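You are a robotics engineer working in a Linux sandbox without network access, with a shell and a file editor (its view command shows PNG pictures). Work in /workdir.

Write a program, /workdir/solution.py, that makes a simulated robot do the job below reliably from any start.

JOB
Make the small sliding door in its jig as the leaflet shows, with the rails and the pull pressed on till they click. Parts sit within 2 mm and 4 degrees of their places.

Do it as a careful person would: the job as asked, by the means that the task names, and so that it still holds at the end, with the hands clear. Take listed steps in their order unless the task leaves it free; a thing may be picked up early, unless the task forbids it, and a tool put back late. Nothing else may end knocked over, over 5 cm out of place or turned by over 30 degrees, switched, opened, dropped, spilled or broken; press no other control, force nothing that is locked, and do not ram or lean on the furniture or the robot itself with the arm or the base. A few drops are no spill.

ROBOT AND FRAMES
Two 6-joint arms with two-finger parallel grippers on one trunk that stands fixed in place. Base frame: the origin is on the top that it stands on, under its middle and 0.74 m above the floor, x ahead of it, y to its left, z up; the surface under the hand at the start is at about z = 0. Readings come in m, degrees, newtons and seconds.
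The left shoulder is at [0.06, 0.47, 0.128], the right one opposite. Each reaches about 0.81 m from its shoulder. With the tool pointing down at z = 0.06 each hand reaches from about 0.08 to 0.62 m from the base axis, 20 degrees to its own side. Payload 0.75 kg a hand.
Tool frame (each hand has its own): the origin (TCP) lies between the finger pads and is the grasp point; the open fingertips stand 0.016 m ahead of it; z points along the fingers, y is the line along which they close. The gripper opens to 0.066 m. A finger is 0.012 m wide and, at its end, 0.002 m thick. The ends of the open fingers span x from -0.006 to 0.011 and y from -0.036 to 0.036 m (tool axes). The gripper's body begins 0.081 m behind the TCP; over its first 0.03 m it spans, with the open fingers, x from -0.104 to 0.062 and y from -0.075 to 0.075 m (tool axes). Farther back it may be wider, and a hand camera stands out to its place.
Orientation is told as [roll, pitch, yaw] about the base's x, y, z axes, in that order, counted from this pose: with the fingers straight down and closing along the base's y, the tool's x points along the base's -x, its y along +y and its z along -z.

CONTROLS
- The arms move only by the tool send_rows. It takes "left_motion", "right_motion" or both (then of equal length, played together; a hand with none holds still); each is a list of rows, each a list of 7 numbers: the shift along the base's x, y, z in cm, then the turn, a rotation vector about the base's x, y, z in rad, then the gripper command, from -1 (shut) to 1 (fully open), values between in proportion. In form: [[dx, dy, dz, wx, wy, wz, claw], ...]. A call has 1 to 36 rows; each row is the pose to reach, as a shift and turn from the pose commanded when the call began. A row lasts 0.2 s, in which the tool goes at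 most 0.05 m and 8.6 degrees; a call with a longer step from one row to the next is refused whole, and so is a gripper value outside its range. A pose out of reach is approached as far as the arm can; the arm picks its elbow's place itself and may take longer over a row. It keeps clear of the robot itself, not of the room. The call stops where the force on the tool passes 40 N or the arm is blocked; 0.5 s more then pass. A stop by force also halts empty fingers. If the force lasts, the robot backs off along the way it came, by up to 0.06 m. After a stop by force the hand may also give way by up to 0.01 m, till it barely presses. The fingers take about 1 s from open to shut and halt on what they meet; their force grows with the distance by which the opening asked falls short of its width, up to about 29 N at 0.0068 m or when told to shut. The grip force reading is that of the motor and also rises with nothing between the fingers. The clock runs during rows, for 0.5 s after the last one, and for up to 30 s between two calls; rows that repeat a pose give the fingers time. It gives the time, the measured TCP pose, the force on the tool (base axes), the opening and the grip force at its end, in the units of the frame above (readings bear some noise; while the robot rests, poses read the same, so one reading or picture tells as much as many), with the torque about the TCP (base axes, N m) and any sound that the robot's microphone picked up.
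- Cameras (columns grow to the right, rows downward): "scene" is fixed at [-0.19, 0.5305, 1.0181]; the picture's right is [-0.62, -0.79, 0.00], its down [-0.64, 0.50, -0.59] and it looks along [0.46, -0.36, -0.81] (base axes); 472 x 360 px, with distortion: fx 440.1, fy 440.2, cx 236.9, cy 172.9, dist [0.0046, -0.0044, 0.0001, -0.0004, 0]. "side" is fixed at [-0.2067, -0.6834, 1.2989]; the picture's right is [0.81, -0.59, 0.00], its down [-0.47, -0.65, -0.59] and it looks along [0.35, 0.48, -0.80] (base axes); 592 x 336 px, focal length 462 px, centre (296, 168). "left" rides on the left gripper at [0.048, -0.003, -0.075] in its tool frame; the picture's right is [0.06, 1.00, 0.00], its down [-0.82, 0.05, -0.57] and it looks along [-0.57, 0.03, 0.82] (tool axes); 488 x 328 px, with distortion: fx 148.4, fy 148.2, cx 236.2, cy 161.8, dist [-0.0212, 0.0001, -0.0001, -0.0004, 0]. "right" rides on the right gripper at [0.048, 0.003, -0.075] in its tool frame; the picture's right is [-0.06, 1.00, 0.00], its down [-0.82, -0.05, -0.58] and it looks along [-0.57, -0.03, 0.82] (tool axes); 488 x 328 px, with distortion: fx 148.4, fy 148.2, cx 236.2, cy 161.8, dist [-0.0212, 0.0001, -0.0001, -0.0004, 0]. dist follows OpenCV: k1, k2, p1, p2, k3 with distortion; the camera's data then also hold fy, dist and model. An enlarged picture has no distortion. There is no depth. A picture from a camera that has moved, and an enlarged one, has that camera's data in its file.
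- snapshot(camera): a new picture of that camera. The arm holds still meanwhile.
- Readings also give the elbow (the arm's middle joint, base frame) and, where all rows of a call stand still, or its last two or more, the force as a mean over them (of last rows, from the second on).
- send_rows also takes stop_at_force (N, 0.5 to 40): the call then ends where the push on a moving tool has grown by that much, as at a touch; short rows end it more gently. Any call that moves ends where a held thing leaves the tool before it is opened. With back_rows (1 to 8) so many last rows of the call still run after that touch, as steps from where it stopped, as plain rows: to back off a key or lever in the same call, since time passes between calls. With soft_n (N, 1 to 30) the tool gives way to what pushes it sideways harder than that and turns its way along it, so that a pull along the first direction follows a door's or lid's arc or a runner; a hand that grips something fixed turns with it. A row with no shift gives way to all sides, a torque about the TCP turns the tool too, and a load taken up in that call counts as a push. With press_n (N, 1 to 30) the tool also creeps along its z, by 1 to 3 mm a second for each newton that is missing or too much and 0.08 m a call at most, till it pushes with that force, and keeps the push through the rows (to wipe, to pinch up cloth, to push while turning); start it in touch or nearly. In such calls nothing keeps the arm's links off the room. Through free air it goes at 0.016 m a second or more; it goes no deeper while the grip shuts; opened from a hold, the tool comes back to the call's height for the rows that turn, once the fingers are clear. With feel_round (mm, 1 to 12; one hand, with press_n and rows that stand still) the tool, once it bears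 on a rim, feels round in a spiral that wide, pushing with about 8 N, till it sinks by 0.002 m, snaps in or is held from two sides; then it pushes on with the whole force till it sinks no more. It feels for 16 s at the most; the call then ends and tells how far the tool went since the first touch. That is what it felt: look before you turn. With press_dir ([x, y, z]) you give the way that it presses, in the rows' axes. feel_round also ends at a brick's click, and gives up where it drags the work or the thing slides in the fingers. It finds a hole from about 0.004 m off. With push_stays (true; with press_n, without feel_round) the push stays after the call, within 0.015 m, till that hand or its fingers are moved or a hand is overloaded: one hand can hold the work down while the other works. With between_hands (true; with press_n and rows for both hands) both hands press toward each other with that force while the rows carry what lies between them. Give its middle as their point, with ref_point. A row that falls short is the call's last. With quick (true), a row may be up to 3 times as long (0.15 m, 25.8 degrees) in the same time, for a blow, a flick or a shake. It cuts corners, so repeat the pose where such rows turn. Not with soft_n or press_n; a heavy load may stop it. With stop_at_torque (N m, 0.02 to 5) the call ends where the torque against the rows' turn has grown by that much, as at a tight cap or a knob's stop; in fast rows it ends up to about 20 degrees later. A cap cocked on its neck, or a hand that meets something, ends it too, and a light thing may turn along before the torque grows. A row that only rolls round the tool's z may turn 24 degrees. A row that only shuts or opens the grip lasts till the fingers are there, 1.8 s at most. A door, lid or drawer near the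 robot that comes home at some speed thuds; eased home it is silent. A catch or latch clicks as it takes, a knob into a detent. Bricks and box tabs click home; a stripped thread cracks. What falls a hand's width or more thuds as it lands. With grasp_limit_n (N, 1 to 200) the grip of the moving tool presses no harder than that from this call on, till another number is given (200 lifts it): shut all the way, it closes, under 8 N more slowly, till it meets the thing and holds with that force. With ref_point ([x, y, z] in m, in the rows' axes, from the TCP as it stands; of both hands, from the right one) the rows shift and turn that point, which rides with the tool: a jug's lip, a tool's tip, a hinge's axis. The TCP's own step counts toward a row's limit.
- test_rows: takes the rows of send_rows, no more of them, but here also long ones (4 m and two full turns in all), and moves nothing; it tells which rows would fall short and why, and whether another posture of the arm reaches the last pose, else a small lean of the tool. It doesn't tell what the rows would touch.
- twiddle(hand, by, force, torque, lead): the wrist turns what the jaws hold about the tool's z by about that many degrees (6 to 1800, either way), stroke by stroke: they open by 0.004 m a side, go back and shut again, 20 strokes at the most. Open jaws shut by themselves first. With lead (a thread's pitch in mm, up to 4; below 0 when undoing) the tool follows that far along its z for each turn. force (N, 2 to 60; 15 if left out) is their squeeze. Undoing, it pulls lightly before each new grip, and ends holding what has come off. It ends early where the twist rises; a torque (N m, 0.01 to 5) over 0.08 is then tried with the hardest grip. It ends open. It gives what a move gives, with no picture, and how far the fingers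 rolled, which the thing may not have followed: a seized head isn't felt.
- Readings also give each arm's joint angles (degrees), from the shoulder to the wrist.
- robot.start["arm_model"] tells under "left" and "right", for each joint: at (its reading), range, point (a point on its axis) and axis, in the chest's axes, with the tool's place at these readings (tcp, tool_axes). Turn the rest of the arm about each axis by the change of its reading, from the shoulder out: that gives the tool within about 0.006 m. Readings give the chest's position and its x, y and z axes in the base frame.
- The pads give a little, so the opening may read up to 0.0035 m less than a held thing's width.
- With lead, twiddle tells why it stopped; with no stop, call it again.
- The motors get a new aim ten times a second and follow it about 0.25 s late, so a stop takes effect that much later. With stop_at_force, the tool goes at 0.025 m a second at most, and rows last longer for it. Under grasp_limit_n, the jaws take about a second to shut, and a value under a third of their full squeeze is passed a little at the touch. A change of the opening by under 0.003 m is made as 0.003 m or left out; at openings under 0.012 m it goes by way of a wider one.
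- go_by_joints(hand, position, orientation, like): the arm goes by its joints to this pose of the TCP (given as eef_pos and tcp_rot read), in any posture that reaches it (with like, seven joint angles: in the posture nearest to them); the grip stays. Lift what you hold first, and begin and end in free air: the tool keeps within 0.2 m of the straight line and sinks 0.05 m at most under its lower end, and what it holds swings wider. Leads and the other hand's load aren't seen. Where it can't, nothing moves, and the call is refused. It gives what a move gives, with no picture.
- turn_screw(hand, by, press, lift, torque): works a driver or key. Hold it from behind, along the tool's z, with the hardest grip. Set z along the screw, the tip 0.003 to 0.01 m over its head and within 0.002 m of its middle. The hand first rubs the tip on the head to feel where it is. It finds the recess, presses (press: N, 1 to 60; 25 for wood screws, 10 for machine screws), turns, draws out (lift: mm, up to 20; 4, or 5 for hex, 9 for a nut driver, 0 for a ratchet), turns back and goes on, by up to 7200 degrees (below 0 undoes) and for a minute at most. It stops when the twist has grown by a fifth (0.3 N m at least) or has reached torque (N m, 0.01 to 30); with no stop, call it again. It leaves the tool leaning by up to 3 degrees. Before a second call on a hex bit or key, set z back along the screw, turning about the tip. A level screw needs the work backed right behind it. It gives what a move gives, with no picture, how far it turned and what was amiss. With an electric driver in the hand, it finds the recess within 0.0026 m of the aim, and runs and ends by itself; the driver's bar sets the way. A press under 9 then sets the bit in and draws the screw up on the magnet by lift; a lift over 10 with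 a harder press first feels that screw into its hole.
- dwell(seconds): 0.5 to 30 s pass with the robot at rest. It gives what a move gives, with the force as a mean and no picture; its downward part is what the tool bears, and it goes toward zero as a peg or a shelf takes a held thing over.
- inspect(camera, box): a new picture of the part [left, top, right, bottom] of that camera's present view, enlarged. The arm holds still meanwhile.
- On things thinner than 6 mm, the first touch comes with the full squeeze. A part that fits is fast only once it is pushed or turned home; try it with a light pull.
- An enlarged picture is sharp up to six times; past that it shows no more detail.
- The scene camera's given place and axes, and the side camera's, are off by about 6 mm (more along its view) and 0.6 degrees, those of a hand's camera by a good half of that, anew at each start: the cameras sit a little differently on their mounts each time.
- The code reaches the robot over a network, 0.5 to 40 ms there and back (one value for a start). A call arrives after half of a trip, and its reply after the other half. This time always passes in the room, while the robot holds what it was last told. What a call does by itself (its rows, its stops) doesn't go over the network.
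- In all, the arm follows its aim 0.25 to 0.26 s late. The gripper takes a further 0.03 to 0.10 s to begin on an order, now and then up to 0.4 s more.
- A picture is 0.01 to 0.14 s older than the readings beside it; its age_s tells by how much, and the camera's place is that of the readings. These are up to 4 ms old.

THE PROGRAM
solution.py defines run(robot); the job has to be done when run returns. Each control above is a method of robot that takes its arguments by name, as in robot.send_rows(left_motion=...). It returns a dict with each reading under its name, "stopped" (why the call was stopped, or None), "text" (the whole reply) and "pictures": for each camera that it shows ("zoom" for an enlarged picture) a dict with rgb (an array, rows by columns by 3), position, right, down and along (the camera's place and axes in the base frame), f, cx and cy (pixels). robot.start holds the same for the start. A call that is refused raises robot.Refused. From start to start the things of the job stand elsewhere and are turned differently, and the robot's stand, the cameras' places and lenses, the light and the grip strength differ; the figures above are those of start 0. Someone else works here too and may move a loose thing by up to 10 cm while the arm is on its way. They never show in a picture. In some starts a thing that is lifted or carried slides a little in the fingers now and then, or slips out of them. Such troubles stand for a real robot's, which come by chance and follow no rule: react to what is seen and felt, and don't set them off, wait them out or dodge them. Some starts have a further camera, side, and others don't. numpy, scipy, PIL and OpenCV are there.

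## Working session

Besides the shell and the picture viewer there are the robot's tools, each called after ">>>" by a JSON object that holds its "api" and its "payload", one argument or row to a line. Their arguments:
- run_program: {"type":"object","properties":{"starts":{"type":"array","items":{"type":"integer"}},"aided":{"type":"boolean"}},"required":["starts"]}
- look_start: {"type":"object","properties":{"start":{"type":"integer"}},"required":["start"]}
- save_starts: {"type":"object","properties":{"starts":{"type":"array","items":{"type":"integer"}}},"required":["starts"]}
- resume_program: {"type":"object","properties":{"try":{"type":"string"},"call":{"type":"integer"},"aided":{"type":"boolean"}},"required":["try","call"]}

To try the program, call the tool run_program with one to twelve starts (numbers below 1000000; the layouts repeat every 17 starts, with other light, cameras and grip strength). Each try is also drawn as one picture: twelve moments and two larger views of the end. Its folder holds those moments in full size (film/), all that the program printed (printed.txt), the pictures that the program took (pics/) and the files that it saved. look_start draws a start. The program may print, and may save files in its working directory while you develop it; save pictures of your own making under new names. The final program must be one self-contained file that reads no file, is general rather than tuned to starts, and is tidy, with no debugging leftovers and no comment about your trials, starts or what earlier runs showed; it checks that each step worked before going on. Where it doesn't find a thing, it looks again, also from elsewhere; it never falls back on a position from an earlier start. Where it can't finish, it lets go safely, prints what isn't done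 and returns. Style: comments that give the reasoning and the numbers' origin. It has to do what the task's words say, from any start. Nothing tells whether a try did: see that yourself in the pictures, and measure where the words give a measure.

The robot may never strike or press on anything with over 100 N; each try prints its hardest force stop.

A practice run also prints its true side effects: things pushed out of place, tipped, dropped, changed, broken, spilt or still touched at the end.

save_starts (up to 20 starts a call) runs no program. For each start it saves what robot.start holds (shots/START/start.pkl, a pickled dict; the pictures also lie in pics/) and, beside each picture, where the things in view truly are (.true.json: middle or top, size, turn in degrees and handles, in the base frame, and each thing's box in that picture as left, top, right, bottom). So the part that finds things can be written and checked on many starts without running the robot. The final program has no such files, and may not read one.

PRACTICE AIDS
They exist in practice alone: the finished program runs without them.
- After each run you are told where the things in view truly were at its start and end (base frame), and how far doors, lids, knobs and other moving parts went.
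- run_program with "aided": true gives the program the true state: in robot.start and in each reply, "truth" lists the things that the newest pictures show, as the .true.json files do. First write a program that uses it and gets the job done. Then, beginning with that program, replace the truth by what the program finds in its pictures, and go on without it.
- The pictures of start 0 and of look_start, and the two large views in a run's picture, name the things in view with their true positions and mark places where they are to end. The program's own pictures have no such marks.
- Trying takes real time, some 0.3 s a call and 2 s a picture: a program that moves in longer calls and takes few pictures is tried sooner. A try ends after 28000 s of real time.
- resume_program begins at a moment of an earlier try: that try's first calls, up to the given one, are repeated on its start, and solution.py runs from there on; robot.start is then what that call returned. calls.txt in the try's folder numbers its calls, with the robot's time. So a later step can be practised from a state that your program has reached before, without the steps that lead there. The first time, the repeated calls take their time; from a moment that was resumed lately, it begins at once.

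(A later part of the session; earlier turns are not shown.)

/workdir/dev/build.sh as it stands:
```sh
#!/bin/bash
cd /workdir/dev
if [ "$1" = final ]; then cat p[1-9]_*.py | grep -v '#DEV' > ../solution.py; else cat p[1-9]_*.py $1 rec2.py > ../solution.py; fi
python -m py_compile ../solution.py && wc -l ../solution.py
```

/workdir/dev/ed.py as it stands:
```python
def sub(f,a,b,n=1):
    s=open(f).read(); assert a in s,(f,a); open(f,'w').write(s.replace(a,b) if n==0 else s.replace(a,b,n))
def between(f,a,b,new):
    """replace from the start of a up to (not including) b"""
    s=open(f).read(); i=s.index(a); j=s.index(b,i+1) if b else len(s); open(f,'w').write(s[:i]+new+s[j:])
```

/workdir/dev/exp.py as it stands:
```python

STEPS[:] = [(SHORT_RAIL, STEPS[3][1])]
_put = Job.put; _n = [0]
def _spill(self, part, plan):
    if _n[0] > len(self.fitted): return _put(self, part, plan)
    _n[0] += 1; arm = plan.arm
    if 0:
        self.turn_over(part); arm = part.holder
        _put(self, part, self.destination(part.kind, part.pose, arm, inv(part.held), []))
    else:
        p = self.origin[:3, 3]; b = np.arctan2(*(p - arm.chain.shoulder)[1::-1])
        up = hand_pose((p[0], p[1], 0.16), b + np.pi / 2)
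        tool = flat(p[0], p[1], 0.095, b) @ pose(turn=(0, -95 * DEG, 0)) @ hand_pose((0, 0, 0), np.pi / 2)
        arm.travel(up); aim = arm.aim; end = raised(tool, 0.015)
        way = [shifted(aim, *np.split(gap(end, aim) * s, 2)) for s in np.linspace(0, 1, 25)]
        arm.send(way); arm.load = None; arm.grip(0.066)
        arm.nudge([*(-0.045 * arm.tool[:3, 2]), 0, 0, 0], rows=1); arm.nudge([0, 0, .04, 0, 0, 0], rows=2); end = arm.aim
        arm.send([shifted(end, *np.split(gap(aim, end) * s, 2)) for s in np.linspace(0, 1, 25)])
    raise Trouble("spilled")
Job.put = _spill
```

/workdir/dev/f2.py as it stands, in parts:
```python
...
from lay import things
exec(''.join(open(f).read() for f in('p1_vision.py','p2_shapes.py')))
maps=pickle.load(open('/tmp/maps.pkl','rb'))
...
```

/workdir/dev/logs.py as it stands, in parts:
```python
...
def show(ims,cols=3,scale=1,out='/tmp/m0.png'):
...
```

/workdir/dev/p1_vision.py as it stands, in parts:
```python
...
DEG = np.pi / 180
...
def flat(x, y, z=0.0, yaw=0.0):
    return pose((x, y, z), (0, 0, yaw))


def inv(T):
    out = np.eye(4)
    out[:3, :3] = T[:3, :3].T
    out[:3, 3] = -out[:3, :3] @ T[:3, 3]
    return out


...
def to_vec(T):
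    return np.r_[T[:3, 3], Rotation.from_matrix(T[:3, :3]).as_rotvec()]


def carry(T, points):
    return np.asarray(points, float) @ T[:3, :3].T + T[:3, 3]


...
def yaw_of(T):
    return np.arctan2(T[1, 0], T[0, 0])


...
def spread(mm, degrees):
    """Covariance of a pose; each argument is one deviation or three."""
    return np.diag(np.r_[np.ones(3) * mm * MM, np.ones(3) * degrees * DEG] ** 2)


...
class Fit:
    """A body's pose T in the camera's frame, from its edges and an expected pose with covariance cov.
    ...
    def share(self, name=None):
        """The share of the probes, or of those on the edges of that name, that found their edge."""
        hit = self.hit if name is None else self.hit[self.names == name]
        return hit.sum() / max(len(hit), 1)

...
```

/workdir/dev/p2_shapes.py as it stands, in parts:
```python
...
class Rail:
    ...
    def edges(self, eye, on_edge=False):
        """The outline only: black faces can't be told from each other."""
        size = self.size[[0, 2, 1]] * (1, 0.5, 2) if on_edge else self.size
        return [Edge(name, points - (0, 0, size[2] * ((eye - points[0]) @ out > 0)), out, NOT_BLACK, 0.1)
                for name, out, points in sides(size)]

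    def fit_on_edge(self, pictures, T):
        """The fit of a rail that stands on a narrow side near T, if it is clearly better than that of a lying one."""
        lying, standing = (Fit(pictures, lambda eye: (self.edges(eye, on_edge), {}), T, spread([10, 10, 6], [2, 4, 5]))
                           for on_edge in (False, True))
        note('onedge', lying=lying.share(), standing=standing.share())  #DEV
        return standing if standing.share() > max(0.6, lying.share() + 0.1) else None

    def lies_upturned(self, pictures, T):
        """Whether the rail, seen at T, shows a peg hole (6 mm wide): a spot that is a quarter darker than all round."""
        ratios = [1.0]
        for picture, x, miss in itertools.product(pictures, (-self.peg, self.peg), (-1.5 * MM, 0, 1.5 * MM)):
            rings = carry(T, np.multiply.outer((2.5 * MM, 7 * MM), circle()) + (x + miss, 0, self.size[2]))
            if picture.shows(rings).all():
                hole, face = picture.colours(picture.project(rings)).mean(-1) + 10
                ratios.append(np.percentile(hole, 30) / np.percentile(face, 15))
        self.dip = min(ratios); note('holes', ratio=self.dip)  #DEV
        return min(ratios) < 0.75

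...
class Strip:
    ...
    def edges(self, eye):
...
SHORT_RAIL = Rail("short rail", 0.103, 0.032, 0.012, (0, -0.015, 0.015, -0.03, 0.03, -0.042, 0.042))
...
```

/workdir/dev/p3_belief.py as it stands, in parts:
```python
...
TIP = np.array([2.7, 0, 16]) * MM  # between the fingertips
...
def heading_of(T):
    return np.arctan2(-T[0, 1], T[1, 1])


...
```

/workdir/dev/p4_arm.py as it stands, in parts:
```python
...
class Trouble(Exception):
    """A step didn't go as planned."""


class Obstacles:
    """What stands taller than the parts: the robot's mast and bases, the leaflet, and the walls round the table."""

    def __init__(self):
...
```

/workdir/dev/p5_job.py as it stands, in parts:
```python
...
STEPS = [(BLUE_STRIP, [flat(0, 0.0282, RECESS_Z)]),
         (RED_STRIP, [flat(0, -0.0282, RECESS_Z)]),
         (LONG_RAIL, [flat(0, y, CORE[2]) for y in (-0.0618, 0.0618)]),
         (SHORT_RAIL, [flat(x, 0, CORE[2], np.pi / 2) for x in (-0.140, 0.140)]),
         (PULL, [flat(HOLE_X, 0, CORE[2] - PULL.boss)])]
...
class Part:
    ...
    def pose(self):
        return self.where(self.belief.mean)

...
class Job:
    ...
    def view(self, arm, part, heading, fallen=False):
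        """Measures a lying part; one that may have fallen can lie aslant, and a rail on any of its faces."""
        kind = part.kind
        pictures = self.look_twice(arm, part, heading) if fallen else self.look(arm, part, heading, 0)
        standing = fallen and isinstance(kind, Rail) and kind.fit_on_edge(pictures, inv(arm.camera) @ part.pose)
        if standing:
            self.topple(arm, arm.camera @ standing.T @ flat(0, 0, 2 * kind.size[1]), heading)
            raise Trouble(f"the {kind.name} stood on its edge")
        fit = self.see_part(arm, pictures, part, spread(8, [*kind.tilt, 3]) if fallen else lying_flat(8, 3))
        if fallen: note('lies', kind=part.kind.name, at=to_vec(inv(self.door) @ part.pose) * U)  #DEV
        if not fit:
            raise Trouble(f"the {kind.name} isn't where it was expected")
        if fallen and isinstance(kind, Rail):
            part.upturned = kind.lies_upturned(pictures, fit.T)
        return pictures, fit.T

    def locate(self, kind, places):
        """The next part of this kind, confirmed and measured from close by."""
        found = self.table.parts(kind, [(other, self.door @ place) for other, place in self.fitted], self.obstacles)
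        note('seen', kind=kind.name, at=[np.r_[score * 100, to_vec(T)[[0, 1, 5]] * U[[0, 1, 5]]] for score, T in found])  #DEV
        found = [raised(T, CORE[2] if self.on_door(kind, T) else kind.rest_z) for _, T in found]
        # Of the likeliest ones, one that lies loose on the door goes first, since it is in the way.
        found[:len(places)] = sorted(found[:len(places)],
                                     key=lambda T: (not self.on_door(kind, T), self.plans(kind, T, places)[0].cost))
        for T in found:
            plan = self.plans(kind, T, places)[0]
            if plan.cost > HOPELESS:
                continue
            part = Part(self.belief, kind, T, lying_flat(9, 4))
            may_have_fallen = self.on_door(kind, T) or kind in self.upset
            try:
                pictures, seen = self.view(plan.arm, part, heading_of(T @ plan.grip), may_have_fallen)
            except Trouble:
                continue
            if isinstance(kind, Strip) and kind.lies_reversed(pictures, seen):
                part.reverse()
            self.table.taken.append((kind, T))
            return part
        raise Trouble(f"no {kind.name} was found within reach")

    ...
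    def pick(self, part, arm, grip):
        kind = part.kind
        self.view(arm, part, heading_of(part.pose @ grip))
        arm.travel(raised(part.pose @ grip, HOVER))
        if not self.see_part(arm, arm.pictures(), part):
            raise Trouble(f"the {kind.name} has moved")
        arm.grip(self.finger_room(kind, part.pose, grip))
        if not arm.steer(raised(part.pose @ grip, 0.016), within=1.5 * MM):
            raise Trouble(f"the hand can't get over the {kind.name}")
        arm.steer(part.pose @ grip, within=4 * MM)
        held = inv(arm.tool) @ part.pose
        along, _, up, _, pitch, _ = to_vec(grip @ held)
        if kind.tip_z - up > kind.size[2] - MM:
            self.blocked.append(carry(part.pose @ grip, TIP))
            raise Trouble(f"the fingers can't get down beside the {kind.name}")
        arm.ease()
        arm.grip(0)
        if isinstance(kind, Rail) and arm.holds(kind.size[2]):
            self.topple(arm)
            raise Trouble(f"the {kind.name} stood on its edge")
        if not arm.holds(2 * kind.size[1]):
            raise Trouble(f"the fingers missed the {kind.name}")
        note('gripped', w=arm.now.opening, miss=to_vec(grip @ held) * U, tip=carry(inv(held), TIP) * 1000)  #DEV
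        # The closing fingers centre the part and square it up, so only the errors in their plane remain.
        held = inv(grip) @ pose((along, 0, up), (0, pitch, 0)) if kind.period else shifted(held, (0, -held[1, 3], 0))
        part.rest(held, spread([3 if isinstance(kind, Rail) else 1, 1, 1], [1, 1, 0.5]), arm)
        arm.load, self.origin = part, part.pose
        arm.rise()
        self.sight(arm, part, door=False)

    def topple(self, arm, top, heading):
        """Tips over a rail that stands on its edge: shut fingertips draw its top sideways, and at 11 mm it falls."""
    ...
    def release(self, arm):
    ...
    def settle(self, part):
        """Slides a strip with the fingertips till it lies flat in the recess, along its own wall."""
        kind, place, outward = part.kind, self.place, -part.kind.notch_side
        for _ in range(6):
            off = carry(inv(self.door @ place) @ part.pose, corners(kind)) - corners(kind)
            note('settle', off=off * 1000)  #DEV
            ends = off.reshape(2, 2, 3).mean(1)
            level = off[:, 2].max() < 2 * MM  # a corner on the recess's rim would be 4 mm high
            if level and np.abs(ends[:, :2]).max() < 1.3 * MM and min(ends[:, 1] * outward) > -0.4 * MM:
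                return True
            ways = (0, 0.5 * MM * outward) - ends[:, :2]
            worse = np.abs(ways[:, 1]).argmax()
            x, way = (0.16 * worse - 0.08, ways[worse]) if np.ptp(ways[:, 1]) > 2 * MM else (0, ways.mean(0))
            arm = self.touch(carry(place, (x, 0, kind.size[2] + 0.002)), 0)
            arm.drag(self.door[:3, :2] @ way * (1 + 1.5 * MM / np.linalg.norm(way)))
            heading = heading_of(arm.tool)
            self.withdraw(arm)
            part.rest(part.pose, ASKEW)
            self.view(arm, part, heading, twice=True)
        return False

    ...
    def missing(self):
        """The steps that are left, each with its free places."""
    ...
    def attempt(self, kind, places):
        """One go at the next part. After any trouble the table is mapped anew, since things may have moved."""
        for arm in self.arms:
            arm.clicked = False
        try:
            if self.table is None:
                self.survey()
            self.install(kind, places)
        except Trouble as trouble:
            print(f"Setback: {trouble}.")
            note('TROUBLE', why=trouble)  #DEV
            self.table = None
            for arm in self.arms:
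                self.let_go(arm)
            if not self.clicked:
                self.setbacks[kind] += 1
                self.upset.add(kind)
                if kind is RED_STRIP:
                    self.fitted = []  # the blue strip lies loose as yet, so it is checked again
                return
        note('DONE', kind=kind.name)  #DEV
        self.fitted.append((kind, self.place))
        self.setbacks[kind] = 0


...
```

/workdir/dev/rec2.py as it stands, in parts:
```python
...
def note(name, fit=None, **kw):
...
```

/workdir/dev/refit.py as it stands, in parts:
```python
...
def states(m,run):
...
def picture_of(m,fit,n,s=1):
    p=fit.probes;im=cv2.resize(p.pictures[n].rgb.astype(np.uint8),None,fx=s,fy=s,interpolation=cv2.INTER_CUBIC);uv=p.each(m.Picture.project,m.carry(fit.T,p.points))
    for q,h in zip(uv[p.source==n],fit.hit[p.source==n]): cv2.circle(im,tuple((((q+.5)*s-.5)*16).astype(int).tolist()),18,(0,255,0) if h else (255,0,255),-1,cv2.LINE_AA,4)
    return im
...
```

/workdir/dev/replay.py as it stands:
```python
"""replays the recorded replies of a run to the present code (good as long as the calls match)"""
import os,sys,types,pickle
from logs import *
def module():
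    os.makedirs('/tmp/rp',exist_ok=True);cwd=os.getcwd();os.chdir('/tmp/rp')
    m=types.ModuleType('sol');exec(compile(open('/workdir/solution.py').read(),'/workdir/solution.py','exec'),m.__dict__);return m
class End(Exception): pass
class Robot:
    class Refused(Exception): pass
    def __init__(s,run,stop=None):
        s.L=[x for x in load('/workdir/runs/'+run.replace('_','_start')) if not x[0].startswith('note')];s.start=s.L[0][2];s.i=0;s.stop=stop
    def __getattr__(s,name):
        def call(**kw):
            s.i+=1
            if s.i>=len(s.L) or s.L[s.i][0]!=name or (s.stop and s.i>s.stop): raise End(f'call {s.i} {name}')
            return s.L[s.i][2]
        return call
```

```bash
cd /workdir/dev; mkdir -p old/v5; cp p[1-5]_*.py old/v5/; cat > /tmp/e.py <<'EOF'
from ed import *
f='p5_job.py'
sub(f,"self.view(arm, part, heading, twice=True)","self.view(arm, part, heading, fallen=True)")
sub(f,"""            self.topple(arm)
            raise Trouble(f"the {kind.name} stood on its edge")
""","""            top = flat(*carry(arm.tool, TIP)[:2], part.pose[2, 3] + 2 * kind.size[1], heading_of(arm.tool))
            self.release(arm)
            self.topple(arm, top, yaw_of(top))
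            raise Trouble(f"the {kind.name} stood on its edge")
""")
sub(f,"""            raise Trouble(f"the {kind.name} isn't where it was expected")""","""            raise NotThere(f"the {kind.name} isn't where it was expected")""")
sub(f,"""            except Trouble:
                continue
            if isinstance(kind, Strip) and""","""            except NotThere:
                continue
            if isinstance(kind, Strip) and""")
sub(f,"""        except Trouble as trouble:
            print(f"Setback: {trouble}.")
            note('TROUBLE', why=trouble)  #DEV
""","""        except Exception as trouble:  # whatever went wrong, the hands have to let go safely
            print(f"Setback: {trouble}.")
            note('TROUBLE', why=trouble if isinstance(trouble, Trouble) else 'BUG ' + __import__('traceback').format_exc()[-700:].replace('\\n', ' '))  #DEV
""")
sub('p4_arm.py','''    """A step didn't go as planned."""
''','''    """A step didn't go as planned."""


class NotThere(Trouble):
    """A close look doesn't show the part."""
''')
EOF
python /tmp/e.py 2>&1 || (cp /tmp/e.py ./_e.py; python _e.py; rm _e.py); bash build.sh exp.py
```

```text
Traceback (most recent call last):
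  File "/tmp/e.py", line 1, in <module>
    from ed import *
ModuleNotFoundError: No module named 'ed'
1768 ../solution.py
```

```bash
cd /workdir/dev; grep -n "NotThere\|fallen=True\|twice=\|self.topple\|except Exception" p*_*.py | cut -c1-160; ls _e.py 2>&1; grep -c "_spill" ../solution.py
```

```text
p4_arm.py:16:class NotThere(Trouble):
p5_job.py:233:            self.topple(arm, arm.camera @ standing.T @ flat(0, 0, 2 * kind.size[1]), heading)
p5_job.py:238:            raise NotThere(f"the {kind.name} isn't where it was expected")
p5_job.py:259:            except NotThere:
p5_job.py:365:            self.topple(arm, top, yaw_of(top))
p5_job.py:558:            self.view(arm, part, heading, fallen=True)
p5_job.py:626:        except Exception as trouble:  # whatever went wrong, the hands have to let go safely
ls: cannot access '_e.py': No such file or directory
2
```

>>> {"api": "run_program", "payload": {
  "starts": [57,81],
  "aided": true
}}

```text
start 57: the program ran to its end; ended at 446 s after 434 calls; force stops 0; side effects: none; picture: runs/025_start57/film.png
truly, at the start (base frame, m): red blossom strip middle [0.107, 0.244, 0.018], turned -117.0 degrees; blue wave strip middle [0.228, -0.307, 0.018], turned -94.0 degrees; long black rail middle [0.289, 0.369, 0.006], turned -94.0 degrees; short black rail middle [0.381, -0.177, 0.006], turned -100.0 degrees; long black rail middle [0.365, 0.363, 0.006], turned -80.0 degrees; short black rail middle [0.393, -0.279, 0.006], turned -164.0 degrees; brass pull middle [0.091, -0.1, 0.007], turned 177.0 degrees; strip rest middle [0.228, -0.307, 0.008], turned -92.0 degrees; strip rest middle [0.107, 0.244, 0.008], turned -118.0 degrees
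truly, at the end (base frame, m): red blossom strip middle [0.107, 0.244, 0.018], turned -117.0 degrees; blue wave strip middle [0.228, -0.307, 0.018], turned -94.0 degrees; long black rail middle [0.289, 0.369, 0.006], turned -94.0 degrees; short black rail middle [0.28, -0.12, 0.024], turned 90.0 degrees; long black rail middle [0.365, 0.363, 0.006], turned -80.0 degrees; short black rail middle [0.28, 0.16, 0.024], turned -90.0 degrees; brass pull middle [0.091, -0.1, 0.007], turned 177.0 degrees; strip rest middle [0.228, -0.307, 0.008], turned -92.0 degrees; strip rest middle [0.107, 0.244, 0.008], turned -118.0 degrees
Setback: spilled.
Setback: spilled.
The door is assembled.

start 81: the program ran to its end; ended at 439 s after 439 calls; force stops 0; side effects: none; picture: runs/025_start81/film.png
truly, at the start (base frame, m): red blossom strip middle [0.14, 0.276, 0.018], turned -117.0 degrees; blue wave strip middle [0.255, -0.367, 0.018], turned -90.0 degrees; long black rail middle [0.312, 0.318, 0.006], turned 99.0 degrees; short black rail middle [0.378, -0.259, 0.006], turned -9.0 degrees; long black rail middle [0.428, 0.224, 0.006], turned 72.0 degrees; short black rail middle [0.448, -0.36, 0.006], turned -88.0 degrees; brass pull middle [0.011, -0.332, 0.007], turned -16.0 degrees; strip rest middle [0.255, -0.367, 0.008], turned -89.0 degrees; door leaflet middle [0.61, 0.02, 0.133], turned -89.0 degrees; sliding door core middle [0.281, -0.03, 0.015], turned -90.0 degrees
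truly, at the end (base frame, m): red blossom strip middle [0.14, 0.276, 0.018], turned -117.0 degrees; blue wave strip middle [0.255, -0.367, 0.018], turned -90.0 degrees; long black rail middle [0.312, 0.318, 0.006], turned 99.0 degrees; short black rail middle [0.28, 0.11, 0.024], turned 90.0 degrees; long black rail middle [0.428, 0.224, 0.006], turned 72.0 degrees; short black rail middle [0.28, -0.17, 0.024], turned 90.0 degrees; brass pull middle [0.011, -0.332, 0.007], turned -16.0 degrees; strip rest middle [0.255, -0.367, 0.008], turned -89.0 degrees; strip rest middle [0.14, 0.276, 0.008], turned -118.0 degrees
Setback: spilled.
Setback: spilled.
The door is assembled.
```

```bash
cd /workdir/dev; bash build.sh final; cp ../solution.py old/solution_v5_final.py; ../S 025 2>&1 | cut -c1-160; for s in 57 81; do K='onedge|TROUBLE|lies|holes|gripped|DONE' N=30 W=130 ../L 025_$s; done
```

```text
1652 ../solution.py
57 (L6) 434 446.1 s send picks 5 felt 0 settle 0 | The door is assembled.
     c74 p28 t92 TROUBLE why=spilled T=short:439,-121,6,45,0
     c244 p73 t264 TROUBLE why=spilled T=short:356,-303,6,-137,0
81 (L13) 439 439.4 s send picks 5 felt 0 settle 0 | The door is assembled.
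     c76 p28 t94 TROUBLE why=spilled T=short:448,-358,6,12,0
     c244 p73 t255 TROUBLE why=spilled T=short:374,-273,6,45,0
c64 p25 gripped w=0.019 miss=[-0.1 -0.8 -0.1 0.1 0.0 0.0] tip=[0.1 0.8 2.6]
c74 p28 TROUBLE why=spilled T=short:439,-121,6,45,0
c111 p46 onedge lying=0.8938 standing=0.8144
c111 p46 lies kind=short rail at=[-142.0 -158.6 0.0 0.0 -0.0 45.5] T=short:439,-121,6,45,0
c111 p46 holes ratio=1
c144 p52 gripped w=0.019 miss=[-0.4 -0.9 -0.5 -0.1 0.1 0.0] tip=[0.4 0.9 3.0]
c196 p58 DONE kind=short rail T=short:280,-121,24,90,0
c204 p64 onedge lying=0.7544 standing=0.4955
c204 p64 lies kind=short rail at=[-299.6 -111.9 0.1 0.0 0.0 16.4] T=short:280,-121,24,90,0
c204 p64 holes ratio=0.9949
c234 p70 gripped w=0.019 miss=[0.1 -0.1 -0.5 -0.3 -0.0 -0.1] tip=[-0.1 0.1 3.0]
c244 p73 TROUBLE why=spilled T=short:356,-303,6,-137,0
c280 p91 onedge lying=0.9915 standing=0.5304
c280 p91 lies kind=short rail at=[-321.6 -75.9 0.1 -0.0 0.0 42.7] T=short:356,-303,6,-137,0
c280 p91 holes ratio=1
c309 p97 gripped w=0.019 miss=[0.0 0.2 -0.4 0.0 -0.1 -0.0] tip=[-0.0 -0.2 2.9]
c383 p112 gripped w=0.019 miss=[-1.7 -0.3 0.9 -0.2 0.4 -0.1] tip=[1.7 0.3 1.6]
c433 p118 DONE kind=short rail T=short:280,160,24,-90,0
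c66 p25 gripped w=0.019 miss=[0.9 0.5 -0.3 0.2 -0.4 -0.1] tip=[-0.9 -0.5 2.8]
c76 p28 TROUBLE why=spilled T=short:448,-358,6,12,0
c112 p46 onedge lying=0.7727 standing=0.7115
c112 p46 lies kind=short rail at=[-328.2 -166.9 0.0 -0.0 -0.0 12.0] T=short:448,-358,6,12,0
c112 p46 holes ratio=1
c143 p52 gripped w=0.019 miss=[0.5 -0.2 -0.3 0.1 0.1 0.1] tip=[-0.5 0.2 2.8]
c196 p58 DONE kind=short rail T=short:280,-171,24,90,0
c204 p64 onedge lying=0.8407 standing=0.5688
c204 p64 lies kind=short rail at=[-228.5 -96.5 0.0 -0.0 0.0 -9.4] T=short:280,-171,24,90,0
c204 p64 holes ratio=1
c234 p70 gripped w=0.019 miss=[1.0 -0.2 0.1 -0.1 0.1 -0.2] tip=[-1.0 0.2 2.4]
c244 p73 TROUBLE why=spilled T=short:374,-273,6,45,0
c280 p91 onedge lying=0.9658 standing=0.5259
c280 p91 lies kind=short rail at=[-241.2 -93.7 0.0 -0.0 0.0 44.6] T=short:374,-273,6,45,0
c280 p91 holes ratio=1
c309 p97 gripped w=0.019 miss=[-1.2 -1.5 0.8 -0.3 0.2 -0.5] tip=[1.2 1.5 1.7]
c375 p112 gripped w=0.019 miss=[-0.1 -1.3 0.3 -0.1 0.5 -0.1] tip=[0.0 1.3 2.2]
c438 p118 DONE kind=short rail T=short:280,110,24,90,0
```

```bash
cd /workdir/dev; python - <<'EOF'
from ed import *
sub('exp.py',"flat(p[0], p[1], 0.095, b) @ pose(turn=(0, -95 * DEG, 0))","flat(p[0], p[1], 0.058, b) @ pose(turn=(0, -79 * DEG, 0))")
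open('exp.py','a').write('''
_foe = Rail.fit_on_edge
Rail.fit_on_edge = lambda s, p, T: _foe(s, p, T) if _n[0] < 2 else None
''')
EOF
bash build.sh exp.py
```

```text
1771 ../solution.py
```

>>> {"api": "run_program", "payload": {
  "starts": [57,81,68],
  "aided": true
}}

```text
start 57: the program ran to its end; ended at 542 s after 511 calls; force stops 0; side effects: none; picture: runs/026_start57/film.png
truly, at the start (base frame, m): red blossom strip middle [0.107, 0.244, 0.018], turned -117.0 degrees; blue wave strip middle [0.228, -0.307, 0.018], turned -94.0 degrees; long black rail middle [0.289, 0.369, 0.006], turned -94.0 degrees; short black rail middle [0.381, -0.177, 0.006], turned -100.0 degrees; long black rail middle [0.365, 0.363, 0.006], turned -80.0 degrees; short black rail middle [0.393, -0.279, 0.006], turned -164.0 degrees; brass pull middle [0.091, -0.1, 0.007], turned 177.0 degrees; strip rest middle [0.228, -0.307, 0.008], turned -92.0 degrees; strip rest middle [0.107, 0.244, 0.008], turned -118.0 degrees
truly, at the end (base frame, m): red blossom strip middle [0.107, 0.244, 0.018], turned -117.0 degrees; blue wave strip middle [0.228, -0.307, 0.018], turned -94.0 degrees; long black rail middle [0.289, 0.369, 0.006], turned -94.0 degrees; short black rail middle [0.28, 0.161, 0.024], turned 90.0 degrees; long black rail middle [0.365, 0.363, 0.006], turned -80.0 degrees; short black rail middle [0.28, -0.119, 0.024], turned -90.0 degrees; brass pull middle [0.091, -0.1, 0.007], turned 177.0 degrees; strip rest middle [0.228, -0.307, 0.008], turned -92.0 degrees; strip rest middle [0.107, 0.244, 0.008], turned -118.0 degrees
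Setback: spilled.
Setback: spilled.
The door is assembled.

start 81: the program ran to its end; ended at 442 s after 443 calls; force stops 0; side effects: none; picture: runs/026_start81/film.png
truly, at the start (base frame, m): red blossom strip middle [0.14, 0.276, 0.018], turned -117.0 degrees; blue wave strip middle [0.255, -0.367, 0.018], turned -90.0 degrees; long black rail middle [0.312, 0.318, 0.006], turned 99.0 degrees; short black rail middle [0.378, -0.259, 0.006], turned -9.0 degrees; long black rail middle [0.428, 0.224, 0.006], turned 72.0 degrees; short black rail middle [0.448, -0.36, 0.006], turned -88.0 degrees; brass pull middle [0.011, -0.332, 0.007], turned -16.0 degrees; strip rest middle [0.255, -0.367, 0.008], turned -89.0 degrees; door leaflet middle [0.61, 0.02, 0.133], turned -89.0 degrees; sliding door core middle [0.281, -0.03, 0.015], turned -90.0 degrees
truly, at the end (base frame, m): red blossom strip middle [0.14, 0.276, 0.018], turned -117.0 degrees; blue wave strip middle [0.255, -0.367, 0.018], turned -90.0 degrees; long black rail middle [0.312, 0.318, 0.006], turned 99.0 degrees; short black rail middle [0.28, 0.11, 0.024], turned 90.0 degrees; long black rail middle [0.428, 0.224, 0.006], turned 72.0 degrees; short black rail middle [0.28, -0.17, 0.024], turned 90.0 degrees; brass pull middle [0.011, -0.332, 0.007], turned -16.0 degrees; strip rest middle [0.255, -0.367, 0.008], turned -89.0 degrees; strip rest middle [0.14, 0.276, 0.008], turned -118.0 degrees
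Setback: spilled.
Setback: spilled.
The door is assembled.

start 68: the program ran to its end; ended at 448 s after 446 calls; force stops 0; side effects: none; picture: runs/026_start68/film.png
truly, at the start (base frame, m): red blossom strip middle [0.252, 0.328, 0.018], turned -88.0 degrees; blue wave strip middle [0.198, -0.308, 0.018], turned -79.0 degrees; long black rail middle [0.123, 0.179, 0.006], turned 68.0 degrees; short black rail middle [0.384, -0.308, 0.006], turned -180.0 degrees; long black rail middle [0.433, 0.416, 0.006], turned 82.0 degrees; short black rail middle [0.377, -0.455, 0.006], turned 107.0 degrees; brass pull middle [0.491, -0.205, 0.007], turned -133.0 degrees; sliding door core middle [0.281, 0.02, 0.015], turned -90.0 degrees; door leaflet middle [0.581, 0.085, 0.133], turned -91.0 degrees; strip rest middle [0.198, -0.308, 0.008], turned -78.0 degrees
truly, at the end (base frame, m): red blossom strip middle [0.252, 0.328, 0.018], turned -88.0 degrees; blue wave strip middle [0.198, -0.308, 0.018], turned -79.0 degrees; long black rail middle [0.123, 0.179, 0.006], turned 68.0 degrees; short black rail middle [0.28, -0.12, 0.024], turned 90.0 degrees; long black rail middle [0.433, 0.416, 0.006], turned 82.0 degrees; short black rail middle [0.28, 0.16, 0.024], turned 90.0 degrees; brass pull middle [0.491, -0.205, 0.007], turned -133.0 degrees
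Setback: spilled.
Setback: spilled.
The door is assembled.
```

```bash
cd /workdir/dev; bash build.sh final; ../S 026 2>&1 | cut -c1-160; for s in 57 81 68; do K='onedge|TROUBLE|holes|DONE' N=30 W=130 ../L 026_$s; done
```

```text
1652 ../solution.py
57 (L6) 511 542.5 s send picks 5 felt 0 settle 0 | The door is assembled.
     c73 p28 t92 TROUBLE why=spilled T=short:400,-160,6,-173,180
     c278 p77 t308 TROUBLE why=spilled T=short:290,13,22,85,178
68 (L0) 446 448.4 s send picks 5 felt 0 settle 0 | The door is assembled.
     c75 p28 t94 TROUBLE why=spilled T=short:384,-321,6,34,0
     c248 p73 t261 TROUBLE why=spilled T=short:322,-467,6,-148,0
81 (L13) 443 441.5 s send picks 5 felt 0 settle 0 | The door is assembled.
     c75 p28 t93 TROUBLE why=spilled T=short:455,-348,6,13,0
     c243 p73 t254 TROUBLE why=spilled T=short:378,-264,6,58,0
c73 p28 TROUBLE why=spilled T=short:400,-160,6,-173,180
c109 p46 onedge lying=0.7368 standing=0.5487
c109 p46 holes ratio=0.9916
c196 p58 DONE kind=short rail T=short:280,-121,24,-90,0
c204 p64 onedge lying=0.7438 standing=0.6303
c204 p64 holes ratio=0.0628
c278 p77 TROUBLE why=spilled T=short:290,13,22,85,178
c314 p95 holes ratio=0.1634
c510 p126 DONE kind=short rail T=short:280,161,24,90,0
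c75 p28 TROUBLE why=spilled T=short:455,-348,6,13,0
c111 p46 onedge lying=0.7949 standing=0.6055
c111 p46 holes ratio=0.9973
c194 p58 DONE kind=short rail T=short:280,-171,24,90,0
c202 p64 onedge lying=0.8174 standing=0.4037
c202 p64 holes ratio=1
c243 p73 TROUBLE why=spilled T=short:378,-264,6,58,0
c279 p91 holes ratio=1
c442 p118 DONE kind=short rail T=short:280,110,24,90,0
c75 p28 TROUBLE why=spilled T=short:384,-321,6,34,0
c111 p46 onedge lying=0.8108 standing=0.6887
c111 p46 holes ratio=1
c200 p58 DONE kind=short rail T=short:280,-121,24,90,0
c208 p64 onedge lying=0.9636 standing=0.6931
c208 p64 holes ratio=1
c248 p73 TROUBLE why=spilled T=short:322,-467,6,-148,0
c284 p91 holes ratio=1
c445 p118 DONE kind=short rail T=short:280,160,24,90,0
```

```bash
cd /workdir/dev; cat mkresume.py | cut -c1-220; sed -n '73,80p' ../runs/024_start57/calls.txt | cut -c1-120; K='onedge|TROUBLE|holes|DONE|gripped|lies' N=30 W=150 ../L 024_57
```

```text
"""python mkresume.py RUN CALL exp.py : builds solution.py = job code + state before CALL + experiment(job, robot)"""
import sys,pickle,base64,zlib,subprocess,numpy as np
run,call,exp=sys.argv[1],int(sys.argv[2]),sys.argv[3]
f=open('/workdir/runs/'+run.replace('_','_start')+'/log.pkl','rb');c=-1;claw={'left':1.,'right':1.}
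while c<call:
    n,k,r=pickle.load(f)
    if n=='note:state': state=k
    if n.startswith('note'): continue
    c+=1
    if n=='start': start=r
    if n=='send_rows':
        for s in claw:
            if s+'_motion' in k: claw[s]=k[s+'_motion'][-1][6]
for p in start['pictures'].values(): p['rgb']=np.zeros((2,2,3),np.uint8)
state={k:v for k,v in state.items() if k!='now'}
blob=base64.b64encode(zlib.compress(pickle.dumps((start,state,claw)))).decode()
open('/tmp/resume_part.py','w').write(f'''
import base64 as _b, zlib as _z, pickle as _p, types as _t
def run(robot):
    start, k, claw = _p.loads(_z.decompress(_b.b64decode("{blob}")))
    now = robot.start; robot.start = start
    job = Job(robot); K = {{q.name: q for q in KINDS}}
    job.anchor = k['anchor']; job.fitted = [(K[a], T) for a, T in k['fitted']]
    part = k['part'] and Part(job.belief, K[k['part'][0]], k['part'][1], np.eye(6))
    job.belief.mean, job.belief.cov = dict(k['mean']), k['cov'].copy()
    for arm in job.arms:
        arm.now = Posture(arm.side, arm.chain, now); arm.aim = arm.now.read; arm.claw = claw[arm.side]
        arm.parked = arm.side != k['side']
        if not arm.parked:
            active = arm
            if part and k['part'][2]: part.holder, arm.load = arm, part
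    experiment(job, active, part, robot)
'''+open(exp).read())
subprocess.run(['bash','build.sh','/tmp/resume_part.py'])
73 86.9 s send_rows
74 87.8 s send_rows
75 93.4 s send_rows
76 94.5 s send_rows
77 95.6 s send_rows
78 100.7 s send_rows
79 100.7 s snapshot
80 102.7 s send_rows
c65 p25 gripped w=0.019 miss=[-0.4 0.0 0.3 -0.1 -0.1 -0.1] tip=[0.4 -0.0 2.2]
c75 p28 TROUBLE why=spilled T=short:404,-155,10,101,90
c111 p46 onedge lying=0.7522 standing=0.6827
c111 p46 lies kind=short rail at=[-300.2 -111.9 0.1 -0.0 -0.0 16.3] T=short:404,-155,10,101,90
c111 p46 holes ratio=0.9954
c141 p52 gripped w=0.019 miss=[0.0 -1.3 1.5 -0.2 -0.2 -0.1] tip=[-0.0 1.3 1.0]
c193 p58 DONE kind=short rail T=short:280,-121,24,-90,0
c201 p64 onedge lying=0.5798 standing=0
c201 p64 lies kind=short rail at=[-174.1 -125.0 0.2 -0.0 -0.0 1.0] T=short:280,-121,24,-90,0
c201 p64 holes ratio=0.9927
```

```bash
cd /workdir/dev; cat holes.py | cut -c1-240; cat refit.py | cut -c1-240; cat logs.py | cut -c1-200
```

```text
from refit import *
import warnings;warnings.simplefilter('ignore')
m=module();m.note=lambda *a,**k:None
for run in sys.argv[1:]:
    out=[]
    for label,k,j,arm,part,pics in states(m,run):
        if label not in('short','long'): continue
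        ps=pics();fit=j.see_part(arm,ps,part,*k['more'])
        if fit: part.kind.lies_upturned(ps,fit.T);out.append(f"{label[0]}{k['pic']}{'*'*(len(ps)>3)}:{part.kind.dip*100:.0f}")
    print(run,*out)
"""python refit.py [kind-filter] RUNS... : refits recorded states with the present code"""
import sys,collections
from replay import *
def states(m,run):
    L=load('/workdir/runs/'+run.replace('_','_start'));P=[None]+[list(r['pictures'].values())[0] for n,k,r in L if n in('snapshot','inspect')]
    class R: start=L[0][2];Refused=Exception
    j=m.Job(R);K={k.name:k for k in m.KINDS}
    for n,k,r in L:
        if n!='note:state': continue
        arm=[a for a in j.arms if a.side==k['side']][0];vars(arm.now).update(k['now']);j.anchor=k['anchor'];j.fitted=[(K[a],T) for a,T in k['fitted']]
        part=None
        if k['part']: part=m.Part(j.belief,K[k['part'][0]],k['part'][1],np.eye(6));part.holder=arm if k['part'][2] else None
        j.belief.mean,j.belief.cov=dict(k['mean']),k['cov'].copy()
        if 'door' in k['mean']: j.belief.mean={('jig' if a=='door' else a):v for a,v in k['mean'].items()};j.belief.renew('core',m.spread([.8,.8,0],[0,0,.25]))
        def pics():
            ps=[m.Picture(P[i]) for i in range(k['pic']-k['n']+1,k['pic']+1)]
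            for p in ps: m.blank_fingers(p,m.inv(arm.tool)@arm.camera,arm.now.opening)
            for p,s in zip(ps,k.get('since',[])): p.since=s
            return ps
        label=(f"door{len(j.fitted)}" if k['name']=='see_door' else k['part'][0].split()[0]+('-held' if k['part'][2] else ''))
        yield label,k,j,arm,part,pics
def picture_of(m,fit,n,s=1):
    p=fit.probes;im=cv2.resize(p.pictures[n].rgb.astype(np.uint8),None,fx=s,fy=s,interpolation=cv2.INTER_CUBIC);uv=p.each(m.Picture.project,m.carry(fit.T,p.points))
    for q,h in zip(uv[p.source==n],fit.hit[p.source==n]): cv2.circle(im,tuple((((q+.5)*s-.5)*16).astype(int).tolist()),18,(0,255,0) if h else (255,0,255),-1,cv2.LINE_AA,4)
    return im
if __name__=='__main__':
    import re
    m=module();got={};m.note=lambda name,fit=None,**kw:(kw.get('what')=='jig_at')==('JIG' in os.environ) and got.update(fit=fit,**kw)
    S=collections.defaultdict(list);worst=[]
    for run in sys.argv[2:]:
        for label,k,j,arm,part,pics in states(m,run):
            if not re.search(sys.argv[1],label): continue
            getattr(j,k['name'])(arm,pics(),part,*k.get('more',[m.spread([4,.3,4],[1,5,.3])]*(k['name']=='see_part' and bool(part.holder))));f=got['fit'];S[label].append((round(f.share(),2),run,k['pic']))
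            if hasattr(f,'probes') and f.share()>0.05:
                n=max(np.unique(f.probes.source),key=lambda n:(~f.hit[f.probes.source==n]).sum());im=picture_of(m,f,n);im=cv2.resize(im,(520,350),interpolation=cv2.INTER_AREA)
                cv2.putText(im,f'{run} p{k["pic"]} {label} {f.share():.2f}',(5,340),0,.5,(255,255,0),1,cv2.LINE_AA)
                worst=[w for w in worst if w[2]!=(run,label) or w[0]<f.share()]
                if all(w[2]!=(run,label) for w in worst): worst=sorted(worst+[(f.share(),im,(run,label))],key=lambda w:w[0])[:6]
    for l,v in sorted(S.items()):
        s=np.array([x[0] for x in v]);print(l,len(v),'median %.2f p10 %.2f'%(np.median(s),np.percentile(s,10)),*[f'{a}:{b}:p{c}' for a,b,c in sorted(v)[:4]])
    if os.path.exists('/tmp/m0.png'): os.remove('/tmp/m0.png')
    show([w[1] for w in worst],3)
import pickle,cv2,numpy as np,glob
def load(d):
    if not d.startswith('/') and not d.startswith('runs'): d=glob.glob(f'/workdir/runs/{d}*')[0]
    f=open(glob.glob(d+'/**/log.pkl',recursive=True)[0],'rb'); out=[]
    while True:
        try: n,k,r=pickle.load(f)
        except Exception: break
        if isinstance(r,dict):
            for p in r['pictures'].values(): p['rgb']=cv2.imdecode(np.frombuffer(p['rgb'],np.uint8),1)
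        out.append((n,k,r))
    return out
def show(ims,cols=3,scale=1,out='/tmp/m0.png'):
    if scale!=1: ims=[cv2.resize(i,None,fx=scale,fy=scale,interpolation=cv2.INTER_CUBIC if scale>1 else cv2.INTER_AREA) for i in ims]
    H=max(i.shape[0] for i in ims);W=max(i.shape[1] for i in ims)
    cols=min(cols,len(ims))
    m=np.zeros((H*((len(ims)+cols-1)//cols),W*cols,3),np.uint8)
    for j,i in enumerate(ims):
        if i.ndim==2: i=np.dstack([i]*3)
        m[j//cols*H:j//cols*H+i.shape[0],j%cols*W:j%cols*W+i.shape[1]]=i
    cv2.imwrite(out,m[...,::-1])
def draw(f,img=None,scale=2):
    from p1_vision import carry
    if img is None: img=cv2.resize(f.picture.rgb.astype(np.uint8),None,fx=scale,fy=scale,interpolation=cv2.INTER_CUBIC)
    if not hasattr(f,'probes'): return img
    uv=f.picture.project(carry(f.T,f.probes.points))
    for q,h in zip(uv,f.hit): cv2.circle(img,tuple((((q+.5)*scale-.5)*16).astype(int).tolist()),20,(0,255,0) if h else (255,0,255),-1,cv2.LINE_AA,4)
    return img
def rays(p,uv):
    K=np.array([[p.f[0],0,p.centre[0]],[0,p.f[1],p.centre[1]],[0,0,1]])
    q=cv2.undistortPointsIter(np.array(uv,float).reshape(-1,1,2),K,p.dist,None,None,(3,30,1e-9)).reshape(-1,2)
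    return np.c_[q,np.ones(len(q))]
def lm(res,x,n=10,h=1e-6,verbose=False):
    lam=1e-4;r=res(x)
    for it in range(n):
        J=np.array([(res(x+h*e)-r)/h for e in np.eye(len(x))]).T;H=J.T@J;g=J.T@r
        for k in range(12):
            d=-np.linalg.solve(H+lam*np.diag(np.diag(H)+1e-9),g);r2=res(x+d)
            if r2@r2<r@r: lam/=10;break
            lam*=10
        else: break
        done=r@r-r2@r2<1e-4*(r@r);x,r=x+d,r2
        if verbose: print(it,r@r/2,lam)
        if done: break
    class S: pass
    s=S();s.x=x;s.fun=r;s.cost=r@r/2;s.H=H;return s
```

```bash
cd /workdir/dev; cat replay.py | head -20 | cut -c1-200; cat > edge.py <<'EOF'
from refit import *
import warnings;warnings.simplefilter('ignore')
m=module();m.note=lambda *a,**k:None
ims=[]
for run in sys.argv[1:]:
    run,*only=run.split(':')
    for label,k,j,arm,part,pics in states(m,run):
        if label not in('short','long') or k['n']<6 or (only and str(k['pic']) not in only): continue
        ps=pics();T=m.inv(arm.camera)@part.pose
        fs=[m.Fit(ps,lambda eye:(part.kind.edges(eye,e),{}),T,m.spread([10,10,z],[a,b,5])) for z,a,b in((6,2,4),(1.5,1,1)) for e in (False,True)]
        print(run,k['pic'],*[f"{f.share():.2f} {np.round(m.to_vec(m.inv(T)@f.T)*np.r_[[1000]*3,[57.3]*3]).astype(int).tolist()}".replace(', ',',') for f in fs],sep=' | ')
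        if only: ims+=[picture_of(m,f,n) for f in fs[2:] for n in (0,3)]
if ims: show(ims,4,.8)
EOF
bash build.sh; OMP_NUM_THREADS=1 python edge.py 024_57:64 024_81:91 2>&1 | cut -c1-200
```

```text
"""replays the recorded replies of a run to the present code (good as long as the calls match)"""
import os,sys,types,pickle
from logs import *
def module():
    os.makedirs('/tmp/rp',exist_ok=True);cwd=os.getcwd();os.chdir('/tmp/rp')
    m=types.ModuleType('sol');exec(compile(open('/workdir/solution.py').read(),'/workdir/solution.py','exec'),m.__dict__);return m
class End(Exception): pass
class Robot:
    class Refused(Exception): pass
    def __init__(s,run,stop=None):
        s.L=[x for x in load('/workdir/runs/'+run.replace('_','_start')) if not x[0].startswith('note')];s.start=s.L[0][2];s.i=0;s.stop=stop
    def __getattr__(s,name):
        def call(**kw):
            s.i+=1
            if s.i>=len(s.L) or s.L[s.i][0]!=name or (s.stop and s.i>s.stop): raise End(f'call {s.i} {name}')
            return s.L[s.i][2]
        return call
1748 ../solution.py
024_57 | 64 | 0.58 [-1,-8,12,0,5,-2] | 0.00 [-1,-6,-14,10,-1,-4] | 0.53 [-1,-6,4,-1,0,-3] | 0.74 [-1,-3,1,-1,0,-4]
```

View /tmp/m0.png

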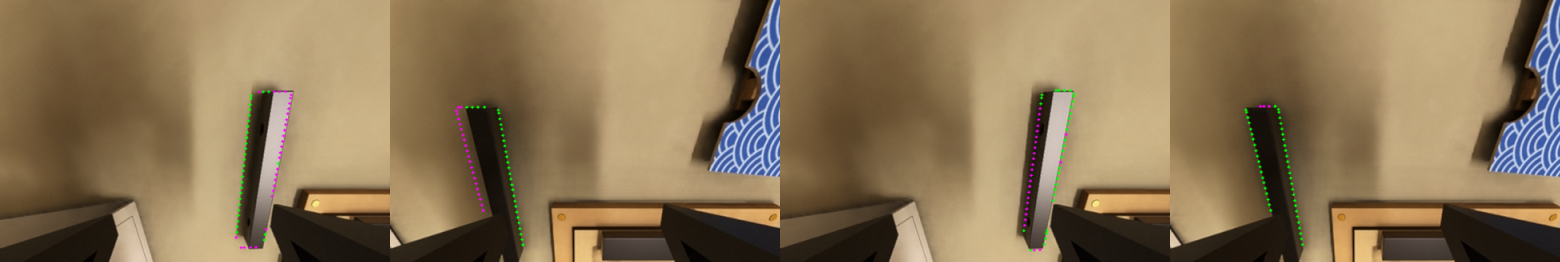

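```bash
cd /workdir/dev; OMP_NUM_THREADS=1 python edge.py 026_57 026_68 026_81 025_57 025_81 024_68 024_73 024_81 023_68 023_73 023_76 023_80 2>&1 | sed 's/ \[[^]]*\]//g; s/ | / /g' | paste - - - | cut -c1-200
```

```text
026_57 46 0.74 0.55 0.72 0.67	026_57 64 0.74 0.63 0.74 0.67	026_57 95 0.90 0.51 0.89 0.73
026_68 46 0.81 0.69 0.81 0.68	026_68 64 0.96 0.69 0.96 0.63	026_68 91 0.98 0.64 0.98 0.56
026_81 46 0.79 0.61 0.79 0.69	026_81 64 0.82 0.40 0.84 0.00	026_81 91 0.99 0.53 0.99 0.39
025_57 46 0.89 0.81 0.89 0.80	025_57 64 0.75 0.50 0.76 0.47	025_57 91 0.99 0.53 0.97 0.00
025_81 46 0.77 0.71 0.77 0.68	025_81 64 0.84 0.57 0.83 0.65	025_81 91 0.97 0.53 0.97 0.34
024_68 46 0.73 0.63 0.73 0.62	024_68 64 0.90 0.63 0.91 0.62	024_68 91 0.80 0.52 0.80 0.00
024_73 46 0.94 0.77 0.94 0.69	024_73 64 0.78 0.47 0.79 0.00	024_73 91 0.87 0.00 0.87 0.64
024_81 46 0.73 0.67 0.73 0.56	024_81 64 0.82 0.54 0.83 0.69	024_81 97 0.09 0.00 0.00 0.00
024_81 103 0.38 0.41 0.19 0.21	024_81 109 0.76 0.72 0.75 0.00	024_81 128 0.40 0.55 0.47 0.00
024_81 146 0.82 0.59 0.82 0.00	024_81 197 0.82 0.45 0.67 0.00	024_81 233 0.66 0.00 0.66 0.70
024_81 255 0.00 0.00 0.50 0.46	024_81 289 0.58 0.00 0.45 0.42	024_81 326 0.51 0.36 0.42 0.00
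024_81 381 0.07 0.06 0.09 0.05	024_81 387 0.39 0.44 0.22 0.00	024_81 393 0.41 0.45 0.21 0.00
024_81 399 0.13 0.14 0.15 0.11	024_81 420 0.42 0.45 0.21 0.00	024_81 426 0.43 0.45 0.00 0.42
024_81 432 0.05 0.10 0.07 0.09	024_81 438 0.08 0.13 0.12 0.13	023_68 53 0.45 0.74 0.59 0.00
023_68 114 0.64 0.79 0.62 0.79	023_68 135 0.65 0.75 0.65 0.75	023_68 156 0.67 0.77 0.65 0.77
023_68 177 0.98 0.66 0.98 0.64	023_68 210 0.65 0.75 0.60 0.75	023_68 231 0.59 0.77 0.56 0.77
023_68 252 0.57 0.76 0.53 0.76	023_68 273 0.63 0.77 0.64 0.77	023_68 294 0.62 0.75 0.58 0.75
023_68 315 0.63 0.74 0.63 0.74	023_68 336 0.71 0.78 0.67 0.78	023_73 43 0.97 0.75 0.97 0.74
023_73 77 0.73 0.00 0.73 0.00	023_73 117 0.74 0.68 0.74 0.60	023_73 159 0.50 0.93 0.43 0.93
023_73 183 0.56 0.96 0.56 0.96	023_73 204 0.52 0.97 0.48 0.97	023_73 228 0.89 0.70 0.89 0.59
023_73 270 0.55 1.00 0.51 1.00	023_73 291 0.51 0.96 0.49 0.96	023_73 312 0.57 0.99 0.52 0.99
023_73 336 0.53 0.96 0.47 0.96	023_73 357 0.46 0.99 0.45 0.99	023_73 378 0.51 0.96 0.50 0.96
023_73 399 0.53 0.96 0.50 0.96	023_76 53 0.69 0.68 0.69 0.72	023_76 115 0.66 0.58 0.66 0.00
023_76 164 0.77 0.59 0.76 0.63	023_80 50 0.93 0.57 0.93 0.56	023_80 92 0.59 0.78 0.59 0.78
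023_80 116 0.63 0.78 0.63 0.78	023_80 137 0.66 0.79 0.69 0.79	023_80 161 0.71 0.77 0.68 0.77
023_80 185 0.63 0.77 0.65 0.77	023_80 209 0.75 0.66 0.69 0.67	023_80 233 0.72 0.76 0.73 0.76
```

```bash
cd /workdir/dev; python - <<'EOF'
from ed import *
between('p2_shapes.py','    def fit_on_edge','    def lies_upturned','''    def fit_on_edge(self, pictures, T):
        """The fit of a rail that stands on a narrow side near T, if it is clearly better than that of a lying one."""
        def best(on_edge):
            doubts = spread([10, 10, 1.5], [1, 1, 5]), spread([10, 10, 6], [2, 4, 5])  # level, or propped on something
            return max((Fit(pictures, lambda eye: (self.edges(eye, on_edge), {}), T, cov) for cov in doubts),
                       key=Fit.share)

        lying, standing = best(False), best(True)
        note('onedge', lying=lying.share(), standing=standing.share())  #DEV
        return standing if standing.share() > max(0.65, lying.share() + 0.05) else None

''')
open('exp2.py','w').write('''
def experiment(job, arm, part, robot):
    arm.load = None
    STEPS[:] = [(SHORT_RAIL, STEPS[3][1])]
    job.upset.add(SHORT_RAIL)
    if BLIND: Rail.fit_on_edge = lambda *a: None
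    while job.missing() and max(job.setbacks.values()) < 4:
        job.attempt(*job.missing()[0])
    print(job.missing() and "Not done" or "done")
BLIND = 1
''')
EOF
python mkresume.py 024_57 77 exp2.py
```

```text
1778 ../solution.py
```

>>> {"api": "resume_program", "payload": {
  "try": "024_start57",
  "call": 77,
  "aided": true
}}

```text
start 57: the program ran to its end; ended at 592 s after 480 calls; force stops 0; side effects: none; picture: runs/027_start57/film.png
truly, at the start (base frame, m): red blossom strip middle [0.107, 0.244, 0.018], turned -117.0 degrees; blue wave strip middle [0.228, -0.307, 0.018], turned -94.0 degrees; long black rail middle [0.289, 0.369, 0.006], turned -94.0 degrees; short black rail middle [0.381, -0.177, 0.006], turned -100.0 degrees; long black rail middle [0.365, 0.363, 0.006], turned -80.0 degrees; short black rail middle [0.393, -0.279, 0.006], turned -164.0 degrees; brass pull middle [0.091, -0.1, 0.007], turned 177.0 degrees; strip rest middle [0.228, -0.307, 0.008], turned -92.0 degrees; strip rest middle [0.107, 0.244, 0.008], turned -118.0 degrees
truly, at the end (base frame, m): red blossom strip middle [0.107, 0.244, 0.018], turned -117.0 degrees; blue wave strip middle [0.228, -0.307, 0.018], turned -94.0 degrees; long black rail middle [0.289, 0.369, 0.006], turned -94.0 degrees; short black rail middle [0.281, 0.159, 0.024], turned -90.0 degrees; long black rail middle [0.365, 0.363, 0.006], turned -80.0 degrees; short black rail middle [0.28, -0.121, 0.024], turned -90.0 degrees; brass pull middle [0.091, -0.1, 0.007], turned 177.0 degrees; sliding door core middle [0.28, 0.019, 0.015], turned -90.0 degrees; strip rest middle [0.107, 0.244, 0.008], turned -118.0 degrees; door leaflet middle [0.561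, 0.084, 0.133], turned -81.0 degrees; strip rest middle [0.228, -0.307, 0.008], turned -92.0 degrees
Setback: the short rail has moved.
Setback: the short rail stood on its edge.
Setback: the short rail isn't in the fingers as it should be.
done
```

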